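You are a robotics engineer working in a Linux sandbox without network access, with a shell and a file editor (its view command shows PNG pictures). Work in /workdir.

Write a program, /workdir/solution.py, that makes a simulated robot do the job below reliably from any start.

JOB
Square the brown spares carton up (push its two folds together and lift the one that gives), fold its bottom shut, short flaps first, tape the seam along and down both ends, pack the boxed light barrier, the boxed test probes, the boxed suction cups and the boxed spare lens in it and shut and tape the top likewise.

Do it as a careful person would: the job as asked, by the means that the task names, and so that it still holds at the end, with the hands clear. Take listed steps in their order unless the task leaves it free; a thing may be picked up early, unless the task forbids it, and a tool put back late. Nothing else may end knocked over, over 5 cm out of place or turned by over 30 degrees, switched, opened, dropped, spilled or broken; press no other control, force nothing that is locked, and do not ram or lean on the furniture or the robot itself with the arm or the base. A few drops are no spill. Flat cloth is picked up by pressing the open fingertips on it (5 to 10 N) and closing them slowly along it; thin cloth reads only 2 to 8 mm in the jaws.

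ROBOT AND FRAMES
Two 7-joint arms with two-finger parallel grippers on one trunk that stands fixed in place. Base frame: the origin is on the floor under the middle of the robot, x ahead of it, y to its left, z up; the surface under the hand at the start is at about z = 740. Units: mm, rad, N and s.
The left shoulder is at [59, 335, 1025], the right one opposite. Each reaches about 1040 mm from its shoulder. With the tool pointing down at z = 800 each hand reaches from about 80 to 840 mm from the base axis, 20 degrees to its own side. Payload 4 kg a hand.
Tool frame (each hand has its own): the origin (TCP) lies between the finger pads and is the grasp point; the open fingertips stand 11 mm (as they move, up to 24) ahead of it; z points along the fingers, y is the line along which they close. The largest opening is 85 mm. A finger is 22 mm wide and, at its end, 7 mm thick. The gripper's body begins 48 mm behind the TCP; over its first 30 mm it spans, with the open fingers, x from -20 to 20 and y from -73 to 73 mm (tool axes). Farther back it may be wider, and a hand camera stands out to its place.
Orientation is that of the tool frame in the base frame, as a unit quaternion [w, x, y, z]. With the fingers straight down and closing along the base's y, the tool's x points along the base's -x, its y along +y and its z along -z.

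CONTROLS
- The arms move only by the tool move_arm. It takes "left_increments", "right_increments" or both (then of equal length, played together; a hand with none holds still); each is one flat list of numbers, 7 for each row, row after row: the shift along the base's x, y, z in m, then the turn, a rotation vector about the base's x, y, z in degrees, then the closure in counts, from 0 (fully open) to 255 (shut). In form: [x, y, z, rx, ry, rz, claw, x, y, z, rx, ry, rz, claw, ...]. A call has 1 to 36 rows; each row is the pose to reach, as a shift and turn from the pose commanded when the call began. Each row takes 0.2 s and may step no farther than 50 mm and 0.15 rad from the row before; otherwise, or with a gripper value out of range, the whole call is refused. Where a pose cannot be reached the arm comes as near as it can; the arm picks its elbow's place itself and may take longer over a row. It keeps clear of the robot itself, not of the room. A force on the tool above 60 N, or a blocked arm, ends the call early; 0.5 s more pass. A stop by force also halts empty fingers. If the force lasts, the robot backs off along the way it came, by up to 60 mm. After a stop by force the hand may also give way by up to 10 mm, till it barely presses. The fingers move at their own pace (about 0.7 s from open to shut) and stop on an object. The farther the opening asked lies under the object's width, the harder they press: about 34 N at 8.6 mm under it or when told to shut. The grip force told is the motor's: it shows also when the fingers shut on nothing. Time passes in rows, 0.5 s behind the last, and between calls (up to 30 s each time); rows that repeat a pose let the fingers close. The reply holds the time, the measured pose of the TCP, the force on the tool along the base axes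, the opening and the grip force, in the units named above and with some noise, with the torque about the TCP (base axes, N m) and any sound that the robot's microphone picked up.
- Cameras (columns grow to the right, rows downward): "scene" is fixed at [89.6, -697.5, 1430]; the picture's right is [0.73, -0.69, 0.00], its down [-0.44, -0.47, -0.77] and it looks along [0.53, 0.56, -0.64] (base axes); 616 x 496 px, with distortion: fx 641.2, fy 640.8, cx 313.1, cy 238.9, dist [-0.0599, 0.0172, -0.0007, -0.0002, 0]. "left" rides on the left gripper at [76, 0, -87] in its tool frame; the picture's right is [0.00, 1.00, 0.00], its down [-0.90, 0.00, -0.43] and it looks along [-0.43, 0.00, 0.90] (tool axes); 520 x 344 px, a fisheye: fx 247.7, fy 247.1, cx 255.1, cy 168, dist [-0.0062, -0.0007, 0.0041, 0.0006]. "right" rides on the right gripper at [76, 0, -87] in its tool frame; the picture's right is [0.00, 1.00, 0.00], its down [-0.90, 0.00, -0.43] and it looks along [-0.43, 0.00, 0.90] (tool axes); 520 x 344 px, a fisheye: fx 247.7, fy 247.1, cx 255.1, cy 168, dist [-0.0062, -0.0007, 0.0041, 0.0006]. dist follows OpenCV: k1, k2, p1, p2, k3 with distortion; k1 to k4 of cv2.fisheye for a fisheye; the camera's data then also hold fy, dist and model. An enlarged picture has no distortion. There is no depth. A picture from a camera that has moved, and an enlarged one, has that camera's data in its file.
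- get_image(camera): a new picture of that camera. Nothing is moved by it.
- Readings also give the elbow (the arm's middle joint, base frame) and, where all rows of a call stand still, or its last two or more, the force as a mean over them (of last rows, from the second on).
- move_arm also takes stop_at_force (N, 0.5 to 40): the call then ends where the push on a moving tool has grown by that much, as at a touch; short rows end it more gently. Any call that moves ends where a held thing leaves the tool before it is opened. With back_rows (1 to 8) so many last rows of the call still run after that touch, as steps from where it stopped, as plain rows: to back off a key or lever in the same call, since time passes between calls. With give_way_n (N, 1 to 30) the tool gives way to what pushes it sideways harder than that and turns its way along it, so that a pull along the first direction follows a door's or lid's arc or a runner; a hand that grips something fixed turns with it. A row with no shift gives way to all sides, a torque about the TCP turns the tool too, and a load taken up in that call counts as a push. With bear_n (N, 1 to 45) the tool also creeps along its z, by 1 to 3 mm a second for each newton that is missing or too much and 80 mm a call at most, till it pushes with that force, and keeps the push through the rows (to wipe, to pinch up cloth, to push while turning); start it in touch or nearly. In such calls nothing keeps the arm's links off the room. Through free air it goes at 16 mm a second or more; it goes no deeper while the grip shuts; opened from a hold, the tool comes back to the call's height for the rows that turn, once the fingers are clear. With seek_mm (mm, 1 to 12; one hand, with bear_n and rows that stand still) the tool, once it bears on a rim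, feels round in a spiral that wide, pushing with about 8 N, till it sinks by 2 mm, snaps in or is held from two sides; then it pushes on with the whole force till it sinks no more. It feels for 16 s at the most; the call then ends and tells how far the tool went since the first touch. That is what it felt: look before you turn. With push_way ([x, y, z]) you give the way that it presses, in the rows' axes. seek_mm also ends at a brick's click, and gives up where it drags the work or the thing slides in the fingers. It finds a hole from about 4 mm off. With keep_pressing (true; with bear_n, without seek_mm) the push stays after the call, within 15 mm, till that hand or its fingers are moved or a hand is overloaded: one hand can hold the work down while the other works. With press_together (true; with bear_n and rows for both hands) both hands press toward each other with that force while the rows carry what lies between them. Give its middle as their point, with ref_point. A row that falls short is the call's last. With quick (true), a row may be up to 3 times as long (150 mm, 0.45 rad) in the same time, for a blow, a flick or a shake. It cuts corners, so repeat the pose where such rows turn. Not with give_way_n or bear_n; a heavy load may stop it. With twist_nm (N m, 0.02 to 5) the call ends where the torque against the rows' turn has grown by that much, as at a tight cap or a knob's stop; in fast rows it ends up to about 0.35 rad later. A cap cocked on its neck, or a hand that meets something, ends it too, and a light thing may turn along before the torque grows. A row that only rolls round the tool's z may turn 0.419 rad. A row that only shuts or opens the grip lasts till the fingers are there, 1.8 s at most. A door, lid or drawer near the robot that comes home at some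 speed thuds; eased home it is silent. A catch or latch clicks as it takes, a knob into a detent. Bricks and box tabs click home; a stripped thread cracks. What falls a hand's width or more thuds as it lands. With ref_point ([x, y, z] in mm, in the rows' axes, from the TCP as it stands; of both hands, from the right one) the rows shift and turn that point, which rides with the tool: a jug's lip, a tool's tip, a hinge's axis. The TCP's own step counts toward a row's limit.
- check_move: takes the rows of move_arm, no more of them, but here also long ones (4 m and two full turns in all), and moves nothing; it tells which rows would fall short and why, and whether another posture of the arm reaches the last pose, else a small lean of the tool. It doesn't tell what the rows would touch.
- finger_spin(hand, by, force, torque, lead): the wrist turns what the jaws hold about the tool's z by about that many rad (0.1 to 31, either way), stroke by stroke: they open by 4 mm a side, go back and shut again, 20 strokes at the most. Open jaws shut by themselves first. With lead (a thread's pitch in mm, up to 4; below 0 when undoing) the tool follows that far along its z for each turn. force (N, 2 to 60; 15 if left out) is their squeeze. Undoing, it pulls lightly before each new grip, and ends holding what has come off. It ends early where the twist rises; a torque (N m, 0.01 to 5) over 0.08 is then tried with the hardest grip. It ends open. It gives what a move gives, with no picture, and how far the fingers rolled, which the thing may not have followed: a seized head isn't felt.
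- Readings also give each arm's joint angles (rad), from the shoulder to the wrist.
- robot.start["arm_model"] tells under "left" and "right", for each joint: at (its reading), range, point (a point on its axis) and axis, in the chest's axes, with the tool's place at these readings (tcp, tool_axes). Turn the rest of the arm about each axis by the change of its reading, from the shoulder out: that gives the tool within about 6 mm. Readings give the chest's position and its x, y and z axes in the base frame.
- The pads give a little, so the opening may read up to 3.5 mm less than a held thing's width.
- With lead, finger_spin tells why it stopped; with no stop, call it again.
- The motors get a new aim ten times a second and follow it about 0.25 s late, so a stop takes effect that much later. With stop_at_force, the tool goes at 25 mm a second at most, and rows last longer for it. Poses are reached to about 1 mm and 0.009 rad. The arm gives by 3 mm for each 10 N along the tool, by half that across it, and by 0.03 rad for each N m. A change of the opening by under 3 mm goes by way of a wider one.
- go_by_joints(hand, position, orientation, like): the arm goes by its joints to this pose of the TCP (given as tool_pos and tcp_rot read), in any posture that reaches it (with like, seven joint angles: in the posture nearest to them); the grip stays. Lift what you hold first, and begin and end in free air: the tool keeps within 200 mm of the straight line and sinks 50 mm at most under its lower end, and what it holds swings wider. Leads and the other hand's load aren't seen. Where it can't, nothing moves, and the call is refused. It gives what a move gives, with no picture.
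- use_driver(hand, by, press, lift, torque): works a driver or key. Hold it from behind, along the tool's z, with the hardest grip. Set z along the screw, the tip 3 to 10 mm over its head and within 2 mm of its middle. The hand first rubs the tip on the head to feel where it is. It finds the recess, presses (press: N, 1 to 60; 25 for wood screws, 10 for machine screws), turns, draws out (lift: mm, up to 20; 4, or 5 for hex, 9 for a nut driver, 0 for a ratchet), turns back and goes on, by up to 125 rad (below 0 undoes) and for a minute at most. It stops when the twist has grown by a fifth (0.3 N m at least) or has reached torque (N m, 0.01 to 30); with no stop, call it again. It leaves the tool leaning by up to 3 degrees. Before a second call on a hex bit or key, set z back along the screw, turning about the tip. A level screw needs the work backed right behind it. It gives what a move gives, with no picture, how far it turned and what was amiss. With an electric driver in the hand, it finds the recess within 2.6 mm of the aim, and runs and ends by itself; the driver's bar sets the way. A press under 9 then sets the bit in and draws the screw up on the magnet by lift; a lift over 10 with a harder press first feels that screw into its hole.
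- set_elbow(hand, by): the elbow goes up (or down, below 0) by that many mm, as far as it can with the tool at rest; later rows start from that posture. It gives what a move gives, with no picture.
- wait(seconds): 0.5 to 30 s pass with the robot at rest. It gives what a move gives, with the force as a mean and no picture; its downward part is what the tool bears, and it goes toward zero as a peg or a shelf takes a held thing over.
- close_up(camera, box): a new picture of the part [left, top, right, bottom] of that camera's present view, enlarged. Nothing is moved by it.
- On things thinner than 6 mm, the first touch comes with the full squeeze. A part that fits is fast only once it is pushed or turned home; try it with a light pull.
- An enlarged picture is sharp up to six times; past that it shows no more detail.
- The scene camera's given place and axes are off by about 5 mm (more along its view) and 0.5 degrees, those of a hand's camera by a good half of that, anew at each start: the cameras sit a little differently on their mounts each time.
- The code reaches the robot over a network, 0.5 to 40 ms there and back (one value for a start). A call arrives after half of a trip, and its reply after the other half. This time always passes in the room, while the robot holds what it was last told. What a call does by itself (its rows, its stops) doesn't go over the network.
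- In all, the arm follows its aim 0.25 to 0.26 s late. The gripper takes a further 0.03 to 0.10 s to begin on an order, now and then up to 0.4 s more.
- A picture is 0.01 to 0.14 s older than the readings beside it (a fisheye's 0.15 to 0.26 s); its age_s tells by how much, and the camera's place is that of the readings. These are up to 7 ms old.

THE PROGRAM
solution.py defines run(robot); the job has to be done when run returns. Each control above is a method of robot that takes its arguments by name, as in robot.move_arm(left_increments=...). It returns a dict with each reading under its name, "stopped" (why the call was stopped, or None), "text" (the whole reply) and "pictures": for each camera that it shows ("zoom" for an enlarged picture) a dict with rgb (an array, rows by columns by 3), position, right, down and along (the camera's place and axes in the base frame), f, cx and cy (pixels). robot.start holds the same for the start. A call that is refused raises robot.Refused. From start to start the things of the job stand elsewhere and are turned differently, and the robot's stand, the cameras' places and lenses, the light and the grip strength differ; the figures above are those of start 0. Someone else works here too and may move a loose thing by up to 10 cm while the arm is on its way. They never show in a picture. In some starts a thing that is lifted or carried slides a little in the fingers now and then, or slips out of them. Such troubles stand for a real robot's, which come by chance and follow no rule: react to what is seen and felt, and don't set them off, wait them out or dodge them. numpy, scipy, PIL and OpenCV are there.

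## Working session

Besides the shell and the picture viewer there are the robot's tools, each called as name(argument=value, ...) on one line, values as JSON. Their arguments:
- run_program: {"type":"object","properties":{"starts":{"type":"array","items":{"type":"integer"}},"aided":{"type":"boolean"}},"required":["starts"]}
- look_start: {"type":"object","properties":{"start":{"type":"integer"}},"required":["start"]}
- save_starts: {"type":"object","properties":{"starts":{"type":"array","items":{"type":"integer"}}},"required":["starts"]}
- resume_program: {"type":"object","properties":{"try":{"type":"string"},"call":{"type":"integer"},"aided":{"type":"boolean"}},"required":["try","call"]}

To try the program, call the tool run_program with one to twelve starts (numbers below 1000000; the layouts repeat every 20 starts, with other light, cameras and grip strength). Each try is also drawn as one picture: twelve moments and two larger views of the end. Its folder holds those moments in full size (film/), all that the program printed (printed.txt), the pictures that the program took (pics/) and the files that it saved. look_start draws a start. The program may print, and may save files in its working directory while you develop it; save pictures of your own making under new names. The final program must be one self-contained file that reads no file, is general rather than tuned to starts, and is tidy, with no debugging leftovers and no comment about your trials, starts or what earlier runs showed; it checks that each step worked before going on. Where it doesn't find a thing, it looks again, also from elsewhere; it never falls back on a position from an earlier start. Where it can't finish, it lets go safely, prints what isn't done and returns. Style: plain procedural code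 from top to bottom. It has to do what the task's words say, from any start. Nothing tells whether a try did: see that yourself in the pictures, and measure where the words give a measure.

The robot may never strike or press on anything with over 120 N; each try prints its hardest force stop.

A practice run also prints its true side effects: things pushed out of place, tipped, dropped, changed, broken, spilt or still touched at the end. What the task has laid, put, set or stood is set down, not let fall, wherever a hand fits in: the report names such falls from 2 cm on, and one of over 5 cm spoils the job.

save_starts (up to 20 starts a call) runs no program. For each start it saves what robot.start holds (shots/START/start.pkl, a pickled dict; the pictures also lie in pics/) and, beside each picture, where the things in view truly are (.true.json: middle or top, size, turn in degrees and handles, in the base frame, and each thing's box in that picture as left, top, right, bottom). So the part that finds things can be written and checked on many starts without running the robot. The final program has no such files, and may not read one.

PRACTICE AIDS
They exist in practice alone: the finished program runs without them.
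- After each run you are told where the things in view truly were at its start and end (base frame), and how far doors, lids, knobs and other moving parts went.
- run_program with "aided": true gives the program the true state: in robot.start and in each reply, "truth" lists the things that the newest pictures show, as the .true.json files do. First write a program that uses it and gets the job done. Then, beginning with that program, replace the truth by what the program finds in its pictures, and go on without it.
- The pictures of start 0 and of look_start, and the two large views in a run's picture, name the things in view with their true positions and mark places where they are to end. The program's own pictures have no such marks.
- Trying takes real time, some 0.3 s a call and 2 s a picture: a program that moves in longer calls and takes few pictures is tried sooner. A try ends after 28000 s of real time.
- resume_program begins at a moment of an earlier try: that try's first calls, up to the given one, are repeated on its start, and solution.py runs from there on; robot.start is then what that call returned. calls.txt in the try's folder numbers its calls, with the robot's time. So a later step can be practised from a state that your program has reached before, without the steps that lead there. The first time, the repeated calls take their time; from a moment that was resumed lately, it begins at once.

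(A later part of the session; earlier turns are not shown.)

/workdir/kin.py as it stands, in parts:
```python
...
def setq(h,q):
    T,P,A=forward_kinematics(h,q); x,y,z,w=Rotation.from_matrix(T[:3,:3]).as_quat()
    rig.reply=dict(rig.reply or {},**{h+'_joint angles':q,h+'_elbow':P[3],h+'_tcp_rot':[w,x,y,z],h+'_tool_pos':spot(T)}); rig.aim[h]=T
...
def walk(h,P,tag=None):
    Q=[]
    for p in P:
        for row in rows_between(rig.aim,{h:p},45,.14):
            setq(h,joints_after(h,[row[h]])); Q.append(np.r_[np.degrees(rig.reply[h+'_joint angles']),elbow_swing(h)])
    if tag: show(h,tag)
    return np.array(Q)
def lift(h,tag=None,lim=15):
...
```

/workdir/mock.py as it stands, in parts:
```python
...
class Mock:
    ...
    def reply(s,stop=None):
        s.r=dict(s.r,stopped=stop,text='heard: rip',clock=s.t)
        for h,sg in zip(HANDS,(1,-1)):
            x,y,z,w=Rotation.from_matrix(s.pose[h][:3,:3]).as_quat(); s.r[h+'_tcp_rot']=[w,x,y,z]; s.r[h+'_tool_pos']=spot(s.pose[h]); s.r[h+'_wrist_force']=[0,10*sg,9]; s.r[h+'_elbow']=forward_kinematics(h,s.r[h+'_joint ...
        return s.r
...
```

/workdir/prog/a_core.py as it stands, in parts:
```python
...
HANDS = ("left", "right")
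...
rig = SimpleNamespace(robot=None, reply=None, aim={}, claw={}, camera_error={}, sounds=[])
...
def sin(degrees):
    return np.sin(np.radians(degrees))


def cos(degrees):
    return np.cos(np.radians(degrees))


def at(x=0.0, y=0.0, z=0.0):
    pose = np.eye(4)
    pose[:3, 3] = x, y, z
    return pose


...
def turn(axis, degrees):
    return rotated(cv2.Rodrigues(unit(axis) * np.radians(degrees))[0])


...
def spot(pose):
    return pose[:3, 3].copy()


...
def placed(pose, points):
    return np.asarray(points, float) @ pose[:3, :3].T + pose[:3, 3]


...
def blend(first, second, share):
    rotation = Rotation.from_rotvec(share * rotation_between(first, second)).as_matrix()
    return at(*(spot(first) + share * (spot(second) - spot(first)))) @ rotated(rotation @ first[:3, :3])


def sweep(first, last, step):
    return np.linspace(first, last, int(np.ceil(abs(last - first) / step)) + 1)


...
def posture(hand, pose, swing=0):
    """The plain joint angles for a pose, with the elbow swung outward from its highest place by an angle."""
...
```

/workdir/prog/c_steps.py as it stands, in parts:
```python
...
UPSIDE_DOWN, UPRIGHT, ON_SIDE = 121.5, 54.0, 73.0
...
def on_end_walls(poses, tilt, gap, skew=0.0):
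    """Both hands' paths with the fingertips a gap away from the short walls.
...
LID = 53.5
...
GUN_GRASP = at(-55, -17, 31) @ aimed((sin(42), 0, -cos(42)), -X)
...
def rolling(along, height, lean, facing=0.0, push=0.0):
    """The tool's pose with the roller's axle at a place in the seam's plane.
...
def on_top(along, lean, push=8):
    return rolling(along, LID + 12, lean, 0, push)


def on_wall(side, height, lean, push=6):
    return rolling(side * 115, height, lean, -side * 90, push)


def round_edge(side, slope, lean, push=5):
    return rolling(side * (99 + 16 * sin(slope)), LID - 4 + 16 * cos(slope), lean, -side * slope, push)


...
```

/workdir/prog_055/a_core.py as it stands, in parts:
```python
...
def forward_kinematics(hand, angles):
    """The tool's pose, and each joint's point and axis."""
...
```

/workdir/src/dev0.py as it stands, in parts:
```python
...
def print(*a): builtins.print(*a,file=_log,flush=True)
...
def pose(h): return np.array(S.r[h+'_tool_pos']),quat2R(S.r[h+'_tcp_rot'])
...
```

```bash
cd /workdir && cat > /tmp/e2.py <<'E'
exec(open('/workdir/kin.py').read())
h='right'
GP=np.vstack([[(141+12*cos(a),-50+12*sin(a),z) for a in range(0,360,60) for z in (0,58)],[(35+54*cos(a),9+54*sin(a),z) for a in range(0,360,45) for z in (0,58)],[(-150,-17,30)]])
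def hop(q0,p,sw,K,tag):
    q1=posture(h,p,sw); T=[forward_kinematics(h,q0+(q1-q0)*u)[0] for u in np.linspace(0,1,25)]
    P=np.vstack([placed(np.linalg.inv(K)@t@np.linalg.inv(GUN_GRASP),GP) for t in T]); d=np.linalg.norm(np.maximum(np.abs(P[:,:2])-(73,103),0),axis=1); clear=np.hypot(d,np.maximum(P[:,2]-LID,0)).min()
    A,B=spot(T[0]),spot(T[-1]); dv=max(np.linalg.norm(spot(t)-A-(B-A)*np.clip((spot(t)-A)@(B-A)/max((B-A)@(B-A),1e-6),0,1)) for t in T)
    print('     ',tag,np.degrees(q1).round().astype(int),'dq %.0f dev %.0f sink %.0f clear %.0f lowest %.0f xmax %.0f'%(np.degrees(abs(q1-q0)).max(),dv,min(A[2],B[2])-min(spot(t)[2] for t in T),clear,P[:,2].min()+K[2,3],placed(K,P)[:,0].max())); return q1
for mid,kx,ky,yaw,gx,gy in ((121.5,462,-205,15,489,-516),(54,458,-186,8,439,-566),(121.5,462,-140,15,400,-429),(54,450,-147,8,539,-616)):
  K=at(kx,ky,740+mid)@turn(Z,yaw); up=at(z=250)@at(gx,gy,740)@turn(Z,10)@GUN_GRASP
  print(mid,kx,ky,yaw)
  hop(posture(h,up),K@rolling(-190,90,42),8,K,'to start')
  for lim in (15,2):
    setq(h,posture(h,K@rolling(-190,90,42),8))
    walk(h,[K@p for p in [on_wall(-1,-5,42),on_wall(-1,32,42)]+[round_edge(-1,s,s*.6-12) for s in sweep(90,0,15)]+[on_top(-78,-12),on_top(15,-10)]]); lift(h)
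    walk(h,[K@on_top(80,-30)]); lift(h,'raised',lim)
    walk(h,[K@p for p in [round_edge(1,s,-30-s/4) for s in sweep(0,90,30)]+[on_wall(1,-10,-53)]],'wall')
    walk(h,[K@rolling(175,50,-25),K@rolling(175,140,-20)],'off'); q=rig.reply[h+'_joint angles']
    hop(q,up,0,K,'direct')
    q1=hop(q,K@rolling(-60,170,10),0,K,'hop1'); hop(q1,up,0,K,'hop2')
E
python3 /tmp/e2.py
```

```text
121.5 462 -205 15
      to start [-61  33 -14  86 -54  78  65] dq 143 dev 9 sink 0 clear 71 lowest 936 xmax 663
   raised   [ -70  -12 -128  110   54   53  -62] sw -15 elbow [  12. -246. 1435.] wrist [ 172.  -18. 1288.]
   wall     [ -74  -45 -136   99   45   57  -60] sw -31 elbow [ -37.  -46. 1320.] wrist [ 131.  133. 1124.]
   off      [ -69   -9 -131   92   44   64  -53] sw -13 elbow [  20. -268. 1439.] wrist [ 165.    7. 1392.]
      direct [-54   7   0 121 -56  47 -78] dq 131 dev 46 sink 0 clear 0 lowest 905 xmax 655
      hop1 [-22 -10   0 103 -40  56  46] dq 131 dev 66 sink 54 clear 21 lowest 936 xmax 540
      hop2 [-54   7   0 121 -56  47 -78] dq 124 dev 27 sink 0 clear 98 lowest 989 xmax 659
   raised   [-111   -8 -177  111   62   62  -70] sw -4 elbow [  64. -270. 1442.] wrist [ 172.  -18. 1288.]
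   wall     [-101  -38 -179  100   67   78  -77] sw -1 elbow [  93.  -74. 1357.] wrist [ 131.  134. 1124.]
   off      [-113   -6 -181   94   52   69  -59] sw -3 elbow [  59. -285. 1444.] wrist [ 165.    7. 1392.]
      direct [-54   7   0 121 -56  47 -78] dq 181 dev 55 sink 0 clear 0 lowest 887 xmax 654
      hop1 [-22 -10   0 103 -40  56  46] dq 181 dev 103 sink 90 clear 1 lowest 907 xmax 540
      hop2 [-54   7   0 121 -56  47 -78] dq 124 dev 27 sink 0 clear 98 lowest 989 xmax 659
54 458 -186 8
      to start [-67  31 -15 105 -60  67  80] dq 150 dev 7 sink 2 clear 76 lowest 871 xmax 609
   raised   [ -90  -23 -148  108   55   53  -75] sw -15 elbow [  42. -164. 1412.] wrist [ 193.   35. 1221.]
   wall     [ -90  -53 -154   88   49   67  -69] sw -21 elbow [  41.    7. 1276.] wrist [ 171.  190. 1056.]
   off      [ -91  -18 -152   93   46   62  -66] sw -13 elbow [  44. -200. 1425.] wrist [ 189.   60. 1325.]
      direct [-67   9   0 118 -52  55 -71] dq 152 dev 43 sink 0 clear 45 lowest 892 xmax 611
      hop1 [-13 -15   0 119 -38  38  39] dq 152 dev 41 sink 28 clear 46 lowest 894 xmax 514
      hop2 [-67   9   0 118 -52  55 -71] dq 110 dev 31 sink 0 clear 102 lowest 949 xmax 615
   raised   [-112  -20 -178  109   64   63  -83] sw -3 elbow [  98. -189. 1420.] wrist [ 193.   35. 1221.]
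   wall     [-104  -50 -179   88   64   80  -78] sw -2 elbow [ 121.  -11. 1293.] wrist [ 171.  190. 1056.]
   off      [-114  -16 -182   94   55   69  -72] sw -2 elbow [  89. -218. 1430.] wrist [ 189.   61. 1325.]
      direct [-67   9   0 118 -52  55 -71] dq 182 dev 31 sink 0 clear 26 lowest 873 xmax 608
      hop1 [-13 -15   0 119 -38  38  39] dq 182 dev 78 sink 61 clear 21 lowest 867 xmax 514
      hop2 [-67   9   0 118 -52  55 -71] dq 110 dev 31 sink 0 clear 102 lowest 949 xmax 615
121.5 462 -140 15
      to start [-59  27 -16  97 -58  71  67] dq 142 dev 9 sink 0 clear 70 lowest 937 xmax 583
   raised   [ -82  -19 -143  100   50   57  -61] sw -16 elbow [  23. -196. 1422.] wrist [ 172.   47. 1288.]
   wall     [ -82  -48 -148   85   47   68  -59] sw -25 elbow [  -1.  -22. 1305.] wrist [ 131.  198. 1124.]
   off      [ -84  -17 -146   82   41   67  -53] sw -15 elbow [  29. -210. 1427.] wrist [ 165.   72. 1392.]
      direct [-61 -10   0 137 -54  52 -74] dq 146 dev 58 sink 1 clear 0 lowest 872 xmax 564
      hop1 [ -6 -13   0 105 -30  47  29] dq 146 dev 23 sink 13 clear 60 lowest 975 xmax 540
      hop2 [-61 -10   0 137 -54  52 -74] dq 103 dev 31 sink 0 clear 79 lowest 978 xmax 573
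   raised   [-109  -15 -179  101   61   66  -69] sw -3 elbow [  80. -218. 1430.] wrist [ 172.   47. 1288.]
   wall     [-100  -44 -180   86   65   82  -70] sw -2 elbow [  93.  -39. 1327.] wrist [ 131.  198. 1124.]
   off      [-111  -14 -183   83   52   74  -60] sw -2 elbow [  79. -228. 1433.] wrist [ 165.   72. 1392.]
      direct [-61 -10   0 137 -54  52 -74] dq 183 dev 60 sink 15 clear 0 lowest 837 xmax 562
      hop1 [ -6 -13   0 105 -30  47  29] dq 183 dev 62 sink 51 clear 26 lowest 941 xmax 540
      hop2 [-61 -10   0 137 -54  52 -74] dq 103 dev 31 sink 0 clear 79 lowest 978 xmax 573
54 450 -147 8
      to start [-67  28 -16 112 -63  63  82] dq 164 dev 14 sink 9 clear 77 lowest 870 xmax 700
   raised   [ -90  -26 -151  102   52   57  -74] sw -15 elbow [  43. -141. 1401.] wrist [ 185.   74. 1221.]
   wall     [ -90  -56 -156   79   48   73  -66] sw -20 elbow [  44.   20. 1259.] wrist [ 163.  229. 1056.]
   off      [ -91  -22 -155   87   44   65  -65] sw -14 elbow [  46. -170. 1414.] wrist [ 181.   99. 1325.]
      direct [-57  20   0 102 -52  51 -82] dq 155 dev 84 sink 0 clear 89 lowest 923 xmax 713
      hop1 [ -2 -17   0 120 -27  32  22] dq 155 dev 15 sink 7 clear 70 lowest 917 xmax 506
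      hop2 [-57  20   0 102 -52  51 -82] dq 104 dev 42 sink 0 clear 104 lowest 952 xmax 708
   raised   [-109  -24 -178  103   62   66  -81] sw -3 elbow [  98. -162. 1409.] wrist [ 185.   74. 1221.]
   wall     [-102  -54 -178   79   62   83  -74] sw -2 elbow [ 113.    6. 1273.] wrist [ 163.  229. 1056.]
   off      [-110  -20 -182   87   54   72  -72] sw -2 elbow [  93. -187. 1420.] wrist [ 181.  100. 1325.]
      direct [-57  20   0 102 -52  51 -82] dq 182 dev 66 sink 0 clear 79 lowest 923 xmax 711
      hop1 [ -2 -17   0 120 -27  32  22] dq 182 dev 48 sink 36 clear 45 lowest 892 xmax 506
      hop2 [-57  20   0 102 -52  51 -82] dq 104 dev 42 sink 0 clear 104 lowest 952 xmax 708
```

```bash
cd /workdir && cat > /tmp/e3.py <<'E'
exec(open('/workdir/kin.py').read())
def carry_path(carton,goal,grasp,tip=0,skew=0):
    hands=lambda poses,gap,skew=0.: on_end_walls([pose@at(*grasp) for pose in poses],-tip/2,gap,skew)
    height=900 if tip else spot(carton)[2]+10
    lifted,over=[at(z=height-spot(p)[2])@p for p in (carton,goal)]
    path=[lifted]+[blend(lifted,over,s)@turn(Y,tip*s) for s in sweep(0,1,1/12 if tip else .2)[1:]]+[at(z=l)@goal@turn(Y,tip) for l in (8,-2)]
    return [a+b+c for a,b,c in zip(hands([carton],22),hands(path,-10,skew),hands(path[-1:],22,skew))]
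for name,sx,sy,wy in (('sq',470,-206,-190),('sq',470,-130,-150),('sq',470,-68,-147),('to',455,-195,-190),('to',455,-150,-147)):
  tipping=at(482,wy,740); taping=at(450,wy,740)@turn(Z,10)
  if name=='sq':
    c=at(sx,sy,811); t,s=[p@at(z=UPSIDE_DOWN) for p in (tipping,taping)]; legs=[(c,t,(12,0,12),90),(t,s,(0,0,10),0,6)]
  else:
    c=at(sx,sy,861.5)@turn(Z,15); u,o,r=[tipping@at(z=m) for m in (UPSIDE_DOWN,ON_SIDE,UPRIGHT)]; s=taping@at(z=UPRIGHT); legs=[(c,u,(0,0,0)),(u,o,(-20,0,0),90),(o,r,(-26,0,15),90),(r,s,(0,0,26))]
  for i,h in enumerate(HANDS):
    o=[]
    for sw in (-30,-15,0,15,30,45):
      setq(h,posture(h,on_end_walls([at(z=1030-spot(c)[2])@c],0,50)[i][0],sw))
      Q=walk(h,on_end_walls([at(z=35)@c],0,35)[i]+sum([carry_path(*l)[i] for l in legs],[])+on_end_walls([at(z=50)@s,at(z=1050-spot(s)[2])@s],0,45)[i])
      o.append('%d: J6 %d..%d sw %d..%d end %d'%(sw,Q[:,5].min(),Q[:,5].max(),Q[:,7].min(),Q[:,7].max(),Q[-1,7]))
    print(name,sy,h[0],' | '.join(o))
E
python3 /tmp/e3.py
```

```text
sq -206 l -30: J6 50..101 sw -38..-12 end -12 | -15: J6 33..91 sw -20..-3 end -3 | 0: J6 0..81 sw -1..36 end 6 | 15: J6 -56..81 sw 6..64 end 6 | 30: J6 -53..72 sw 18..40 end 18 | 45: J6 -55..68 sw 19..56 end 37
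sq -206 r -30: J6 80..120 sw -33..-20 end -24 | -15: J6 66..112 sw -16..-4 end -8 | 0: J6 43..105 sw 0..19 end 7 | 15: J6 19..102 sw 16..48 end 19 | 30: J6 15..100 sw 28..59 end 32 | 45: J6 16..99 sw 41..65 end 46
sq -130 l -30: J6 54..103 sw -36..-11 end -11 | -15: J6 38..94 sw -18..-3 end -3 | 0: J6 12..82 sw 0..22 end 7 | 15: J6 -53..81 sw 7..72 end 7 | 30: J6 -50..74 sw 17..49 end 17 | 45: J6 -53..70 sw 28..51 end 36
sq -130 r -30: J6 77..118 sw -35..-22 end -25 | -15: J6 62..110 sw -17..-6 end -9 | 0: J6 40..101 sw 0..19 end 8 | 15: J6 -1..98 sw 15..62 end 18 | 30: J6 0..95 sw 29..61 end 32 | 45: J6 0..94 sw 42..61 end 47
sq -68 l -30: J6 54..103 sw -34..-11 end -11 | -15: J6 38..94 sw -17..-3 end -3 | 0: J6 10..81 sw 0..25 end 7 | 15: J6 -46..81 sw 8..76 end 8 | 30: J6 -43..74 sw 16..55 end 16 | 45: J6 -46..70 sw 33..47 end 33
sq -68 r -30: J6 75..119 sw -37..-23 end -27 | -15: J6 60..111 sw -19..-7 end -11 | 0: J6 35..101 sw 0..16 end 8 | 15: J6 -18..98 sw 13..72 end 16 | 30: J6 -15..95 sw 29..62 end 32 | 45: J6 -16..94 sw 44..55 end 49
to -195 l -30: J6 53..106 sw -45..-13 end -13 | -15: J6 40..99 sw -31..-5 end -5 | 0: J6 -75..80 sw -1..92 end 7 | 15: J6 -75..77 sw 7..89 end 7 | 30: J6 -60..71 sw 20..57 end 35 | 45: J6 -65..74 sw 2..88 end 7
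to -195 r -30: J6 74..121 sw -33..-14 end -19 | -15: J6 59..113 sw -16..1 end -1 | 0: J6 32..107 sw 0..30 end 14 | 15: J6 14..104 sw 13..51 end 23 | 30: J6 12..102 sw 25..58 end 33 | 45: J6 11..101 sw 38..63 end 45
to -150 l -30: J6 58..109 sw -44..-13 end -13 | -15: J6 47..103 sw -32..-6 end -6 | 0: J6 -77..81 sw 0..92 end 7 | 15: J6 -76..79 sw 6..89 end 6 | 30: J6 -58..74 sw 29..47 end 29 | 45: J6 -67..76 sw 7..88 end 7
to -150 r -30: J6 71..119 sw -33..-14 end -18 | -15: J6 57..110 sw -16..1 end -1 | 0: J6 22..103 sw 0..38 end 16 | 15: J6 2..100 sw 13..59 end 21 | 30: J6 1..98 sw 25..60 end 32 | 45: J6 1..96 sw 38..62 end 45
```

```bash
cd /workdir; ls; wc -l prog/*.py solution.py; cat prog/a_core.py
```

```text
__pycache__
ed.py
fk.py
kin.py
mk.sh
mock.py
mont.py
pics
prog
prog_055
qs.py
res.sh
runs
shots
solution.py
src
start0
sum.sh
t.py
tp.py
u.py
v
variant.cnt
   332 prog/a_core.py
   267 prog/b_vision.py
   819 prog/c_steps.py
    15 prog/x1.py
    15 prog/x2.py
   110 prog/z_dev.py
  1528 solution.py
  3086 total
"""Squares the brown spares carton up, tapes its bottom, packs four boxes and tapes its top.

Poses are 4 x 4 matrices in mm. A carton's frame has its origin in the middle of the walls,
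y along the seam (to the robot's left), x away from the robot and z up.
"""

from types import SimpleNamespace

import cv2
import numpy as np
from scipy.optimize import minimize
from scipy.spatial.transform import Rotation

X, Y, Z = np.eye(3)
BASE = np.eye(4)
HANDS = ("left", "right")
TABLE = 740.0

rig = SimpleNamespace(robot=None, reply=None, aim={}, claw={}, camera_error={}, sounds=[])


class Failure(Exception):
    """A step did not work."""


class OutOfReach(Failure):
    """An arm can't take a pose."""


# ---------------------------------------------------------------- geometry

def unit(vector):
    vector = np.asarray(vector, float)
    return vector / np.linalg.norm(vector)


def sin(degrees):
    return np.sin(np.radians(degrees))


def cos(degrees):
    return np.cos(np.radians(degrees))


def at(x=0.0, y=0.0, z=0.0):
    pose = np.eye(4)
    pose[:3, 3] = x, y, z
    return pose


def rotated(rotation):
    pose = np.eye(4)
    pose[:3, :3] = rotation
    return pose


def turn(axis, degrees):
    return rotated(cv2.Rodrigues(unit(axis) * np.radians(degrees))[0])


def aimed(fingers, camera):
    """The tool's orientation with the fingers along one direction, the camera toward another."""
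    z = unit(fingers)
    x = unit(camera - z * np.dot(camera, z))
    return rotated(np.c_[x, np.cross(z, x), z])


def spot(pose):
    return pose[:3, 3].copy()


def heading(pose):
    return np.degrees(np.arctan2(pose[1, 0], pose[0, 0]))


def apart(first, second):
    return np.linalg.norm(spot(first) - spot(second))


def wrapped(degrees, period=360):
    return (degrees + period / 2) % period - period / 2


def placed(pose, points):
    return np.asarray(points, float) @ pose[:3, :3].T + pose[:3, 3]


def rotation_between(first, second):
    return Rotation.from_matrix(second[:3, :3] @ first[:3, :3].T).as_rotvec()


def blend(first, second, share):
    rotation = Rotation.from_rotvec(share * rotation_between(first, second)).as_matrix()
    return at(*(spot(first) + share * (spot(second) - spot(first)))) @ rotated(rotation @ first[:3, :3])


def sweep(first, last, step):
    return np.linspace(first, last, int(np.ceil(abs(last - first) / step)) + 1)


# ---------------------------------------------------------------- the arms

def measured(hand):
    w, x, y, z = rig.reply[hand + "_tcp_rot"]
    return at(*rig.reply[hand + "_tool_pos"]) @ rotated(Rotation.from_quat([x, y, z, w]).as_matrix())


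def force(hand):
    return np.array(rig.reply[hand + "_wrist_force"])


def opening(hand):
    return rig.reply[hand + "_grip_width"]


def set_opening(hand, width):
    """The fingers go to this width (mm) during the hand's next move."""
    rig.claw[hand] = int(np.clip(round(3 * (85 - width)), 0, 255))


def take_reply(reply):
    rig.reply = reply
    for line in reply["text"].splitlines():
        if line.startswith("heard:"):
            rig.sounds += [sound.strip() for sound in line[6:].split(",")]


def connect(robot):
    rig.robot, rig.reply, rig.sounds = robot, robot.start, []
    for hand in HANDS:
        rig.aim[hand], rig.camera_error[hand] = measured(hand), np.zeros(3)
        set_opening(hand, opening(hand))


def rows_between(first, second, step, swing):
    """Rows (a pose for each hand) that lead from one set of poses to another."""
    count = 1
    for hand in second:
        angle = np.linalg.norm(rotation_between(first[hand], second[hand]))
        count = max(count, int(np.ceil(max(apart(first[hand], second[hand]) / step, angle / swing) - 1e-6)))
    return [{hand: blend(first[hand], second[hand], k / count) for hand in second}
            for k in range(1, count + 1)]


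def send_rows(rows, options):
    """Plays up to 36 rows and returns how many of them were reached."""
    increments = {}
    for hand in rows[0]:
        start = rig.aim[hand]
        increments[hand + "_increments"] = [
            float(value) for row in rows
            for value in (*(spot(row[hand]) - spot(start)) / 1000,
                          *np.degrees(rotation_between(start, row[hand])), rig.claw[hand])]
    take_reply(rig.robot.move_arm(**increments, **options))
    stop = rig.reply["stopped"] or "".join(
        line for line in rig.reply["text"].splitlines() if "out of reach" in line)
    played = int(stop.split("row ")[1].split()[0].strip(":,")) if "row " in stop else len(rows)
    rig.aim.update(rows[played - 1])
    for hand in HANDS:
        if rig.reply["stopped"] or f"{hand} hand out of reach" in stop:
            rig.aim[hand] = measured(hand)
    if stop: log('   stop:', stop[:170], 'F', force('left'), force('right'))  #dev
    return played - bool(stop), stop


def move(left=None, right=None, frame=BASE, step=45.0, swing=0.14, touch=None):
    """Moves the hands together through poses given in a frame.

    step is the length of a row in mm, one for all poses or one for each. With touch (N) the
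    move ends where the hand meets that force; whether it did is returned.
    """
    paths = {hand: np.reshape(poses, (-1, 4, 4))
             for hand, poses in zip(HANDS, (left, right)) if poses is not None}
    count = max(len(path) for path in paths.values())
    rows, last = [], rig.aim
    for index, length in enumerate(np.broadcast_to(step, count)):
        goal = {hand: frame @ path[min(index, len(path) - 1)] for hand, path in paths.items()}
        rows += rows_between(last, goal, length, swing)
        last = goal
    setbacks, before = 0, dict(rig.aim)
    while rows:
        reached, stop = send_rows(rows[:36], {"stop_at_force": touch} if touch else {})
        rows = rows[reached:]
        if "as much as was asked" in stop:
            return True
        if stop:
            setbacks += 1
            if setbacks > 2 or not ("left the tool" in stop or "out of reach" in stop):
                raise (OutOfReach if "out of reach" in stop else Failure)(stop)
            if rig.reply["stopped"]:
                rows = [before | row for row in rows]
            rows = rows_between(rig.aim, rows[0], 45.0, 0.14) + rows[1:]
    return False


def move_one(hand, poses, **options):
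    return move(**{hand: poses}, **options)


def loosen(*hands):
    """Opens fingers a little during their next move, so that what they press on does not count as held."""
    for hand in hands:
        rig.claw[hand] = max(rig.claw[hand] - 12, 0)


def grip(hand, width):
    set_opening(hand, width)
    move_one(hand, rig.aim[hand])


def press(hand, way, wanted, softness, unloaded):
    """Shifts a hand along a way until it pushes with the wanted force, and returns the shift.

    softness is in mm for each N; unloaded is the force reading in free air.
    """
    start = rig.aim[hand]
    for _ in range(7):
        missing = wanted + (force(hand) - unloaded) @ way
        log('   press', hand, round(missing, 1), force(hand))  #dev
        if abs(missing) < 0.25 * wanted:
            return at(*(spot(rig.aim[hand]) - spot(start)))
        move_one(hand, [at(*way * np.clip(missing * softness, -4, 4)) @ rig.aim[hand]] * 3)
    raise Failure(f"the {hand} hand finds nothing to press on")


def raise_elbow(hand):
    before = measured(hand)
    take_reply(rig.robot.set_elbow(hand=hand, by=400))
    if apart(measured(hand), before) > 2:
        rig.aim[hand] = measured(hand) @ np.linalg.inv(before) @ rig.aim[hand]


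SHOULDER = np.array([60, 335.4, 1024.9])
UPPER_ARM, FOREARM, HAND = 421.0, 314.0, 309.0
JOINT_LIMITS = np.radians([170, 120, 170, 142, 170, 114, 170])


def side_of(hand):
    return 1 if hand == "left" else -1


def from_shoulder(hand, pose):
    """Where the wrist is, seen from the shoulder."""
    return placed(pose, (0, 0, -HAND)) - SHOULDER * (1, side_of(hand), 1)


def posture(hand, pose, swing=0):
    """The plain joint angles for a pose, with the elbow swung outward from its highest place by an angle."""
    side, wrist = side_of(hand), from_shoulder(hand, pose)
    span, way = np.linalg.norm(wrist), unit(wrist)
    along = (span ** 2 + UPPER_ARM ** 2 - FOREARM ** 2) / (2 * span)
    across = placed(turn(way, -side * swing), unit(Z - way * way[2]))
    elbow = along * way + np.sqrt(max(UPPER_ARM ** 2 - along ** 2, 1)) * across
    frame, angles = Rotation.identity(), []
    for link in (elbow, wrist - elbow):
        x, y, z = frame.inv().apply(unit(link))
        ahead = -1 if not angles and link[:2] @ wrist[:2] < 0 else 1
        angles += [np.arctan2(ahead * y, ahead * x), ahead * np.arccos(z)]
        frame = frame * Rotation.from_euler("ZY", angles[-2:])
    angles += list((frame.inv() * Rotation.from_matrix((pose @ turn(Z, 180))[:3, :3])).as_euler("ZYZ"))
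    return np.array(angles) * (-side, 1, side, 1, side, 1, side)


def strain(hand, pose, swing=0):
    """How near a pose takes an arm to one of its limits: 1 at the limit."""
    return max(*np.abs(posture(hand, pose, swing)) / JOINT_LIMITS, np.linalg.norm(from_shoulder(hand, pose)) / 728)


def travel(hand, pose, swing=0):
    """Takes a hand through free air by the arm's joints, so that the arm ends in a plain posture."""
    x, y, z, w = Rotation.from_matrix(pose[:3, :3]).as_quat()
    for swing in sorted(swing + np.array([0, 15, -15, 30, -30]), key=lambda swing: max(strain(hand, pose, swing), 1))[:3]:
        try:
            take_reply(rig.robot.go_by_joints(hand=hand, position=spot(pose).tolist(), orientation=[w, x, y, z],
                                              like=posture(hand, pose, swing).tolist()))
        except rig.robot.Refused as why:
            log('   REFUSED', hand, swing, why); joints()  #dev
            continue
        dev_travel(hand, pose, swing)  #dev
        if rig.reply["stopped"]:
            rig.aim.update({hand: measured(hand) for hand in HANDS})
            raise Failure(rig.reply["stopped"])
        rig.aim[hand] = pose
        return
    move_one(hand, pose)


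def wrist_bend(hand, pose):
    """The least angle between the forearm and the fingers that a pose allows."""
    wrist = from_shoulder(hand, pose)
    span = np.linalg.norm(wrist)
    at_wrist = np.arccos(np.clip((span ** 2 + FOREARM ** 2 - UPPER_ARM ** 2) / (2 * span * FOREARM), -1, 1))
    return np.degrees(np.arccos(wrist @ pose[:3, 2] / span) - at_wrist)


def within_reach(hand, pose):
    """The pose, shifted on its level if the arm would have to stretch, fold or bend too far."""
    wrist = from_shoulder(hand, pose)
    nearest, farthest = np.sqrt(np.maximum(np.array([275, 722]) ** 2 - wrist[2] ** 2, 1))
    radius = np.hypot(*wrist[:2])
    for allowed in sweep(np.clip(radius, nearest, farthest), nearest, 8):
        shifted = at(*wrist[:2] * (allowed / radius - 1)) @ pose
        if wrist_bend(hand, shifted) < 107:
            break
    return shifted


def aloft(hand, pose):
    """The pose, lifted to where the hand clears everything on the table."""
    return within_reach(hand, at(z=max(1040 - spot(pose)[2], 0)) @ pose)


def fly(left=None, right=None):
    """Takes the hands up, across and down to their goals."""
    goals = {hand: pose for hand, pose in zip(HANDS, (left, right)) if pose is not None}
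    far = [hand for hand, goal in goals.items()
           if apart(rig.aim[hand], goal) > 30 or np.linalg.norm(rotation_between(rig.aim[hand], goal)) > 0.5]
    if any(spot(rig.aim[hand])[2] < 1030 for hand in far):
        move(**{hand: aloft(hand, rig.aim[hand]) for hand in far})
    for hand in far:
        travel(hand, aloft(hand, goals[hand]))
    if any(not np.allclose(rig.aim[hand], goal, atol=1e-3) or abs(85 - rig.claw[hand] / 3 - opening(hand)) > 12
           for hand, goal in goals.items()):
        move(**goals)


PARKING = {"left": at(430, 280, 1120) @ aimed(-Z, Y), "right": at(430, -520, 1120) @ aimed(-Z, X)}


def park(*hands):
    """Takes hands out of the way."""
    fly(**{hand: PARKING[hand] for hand in hands})
```

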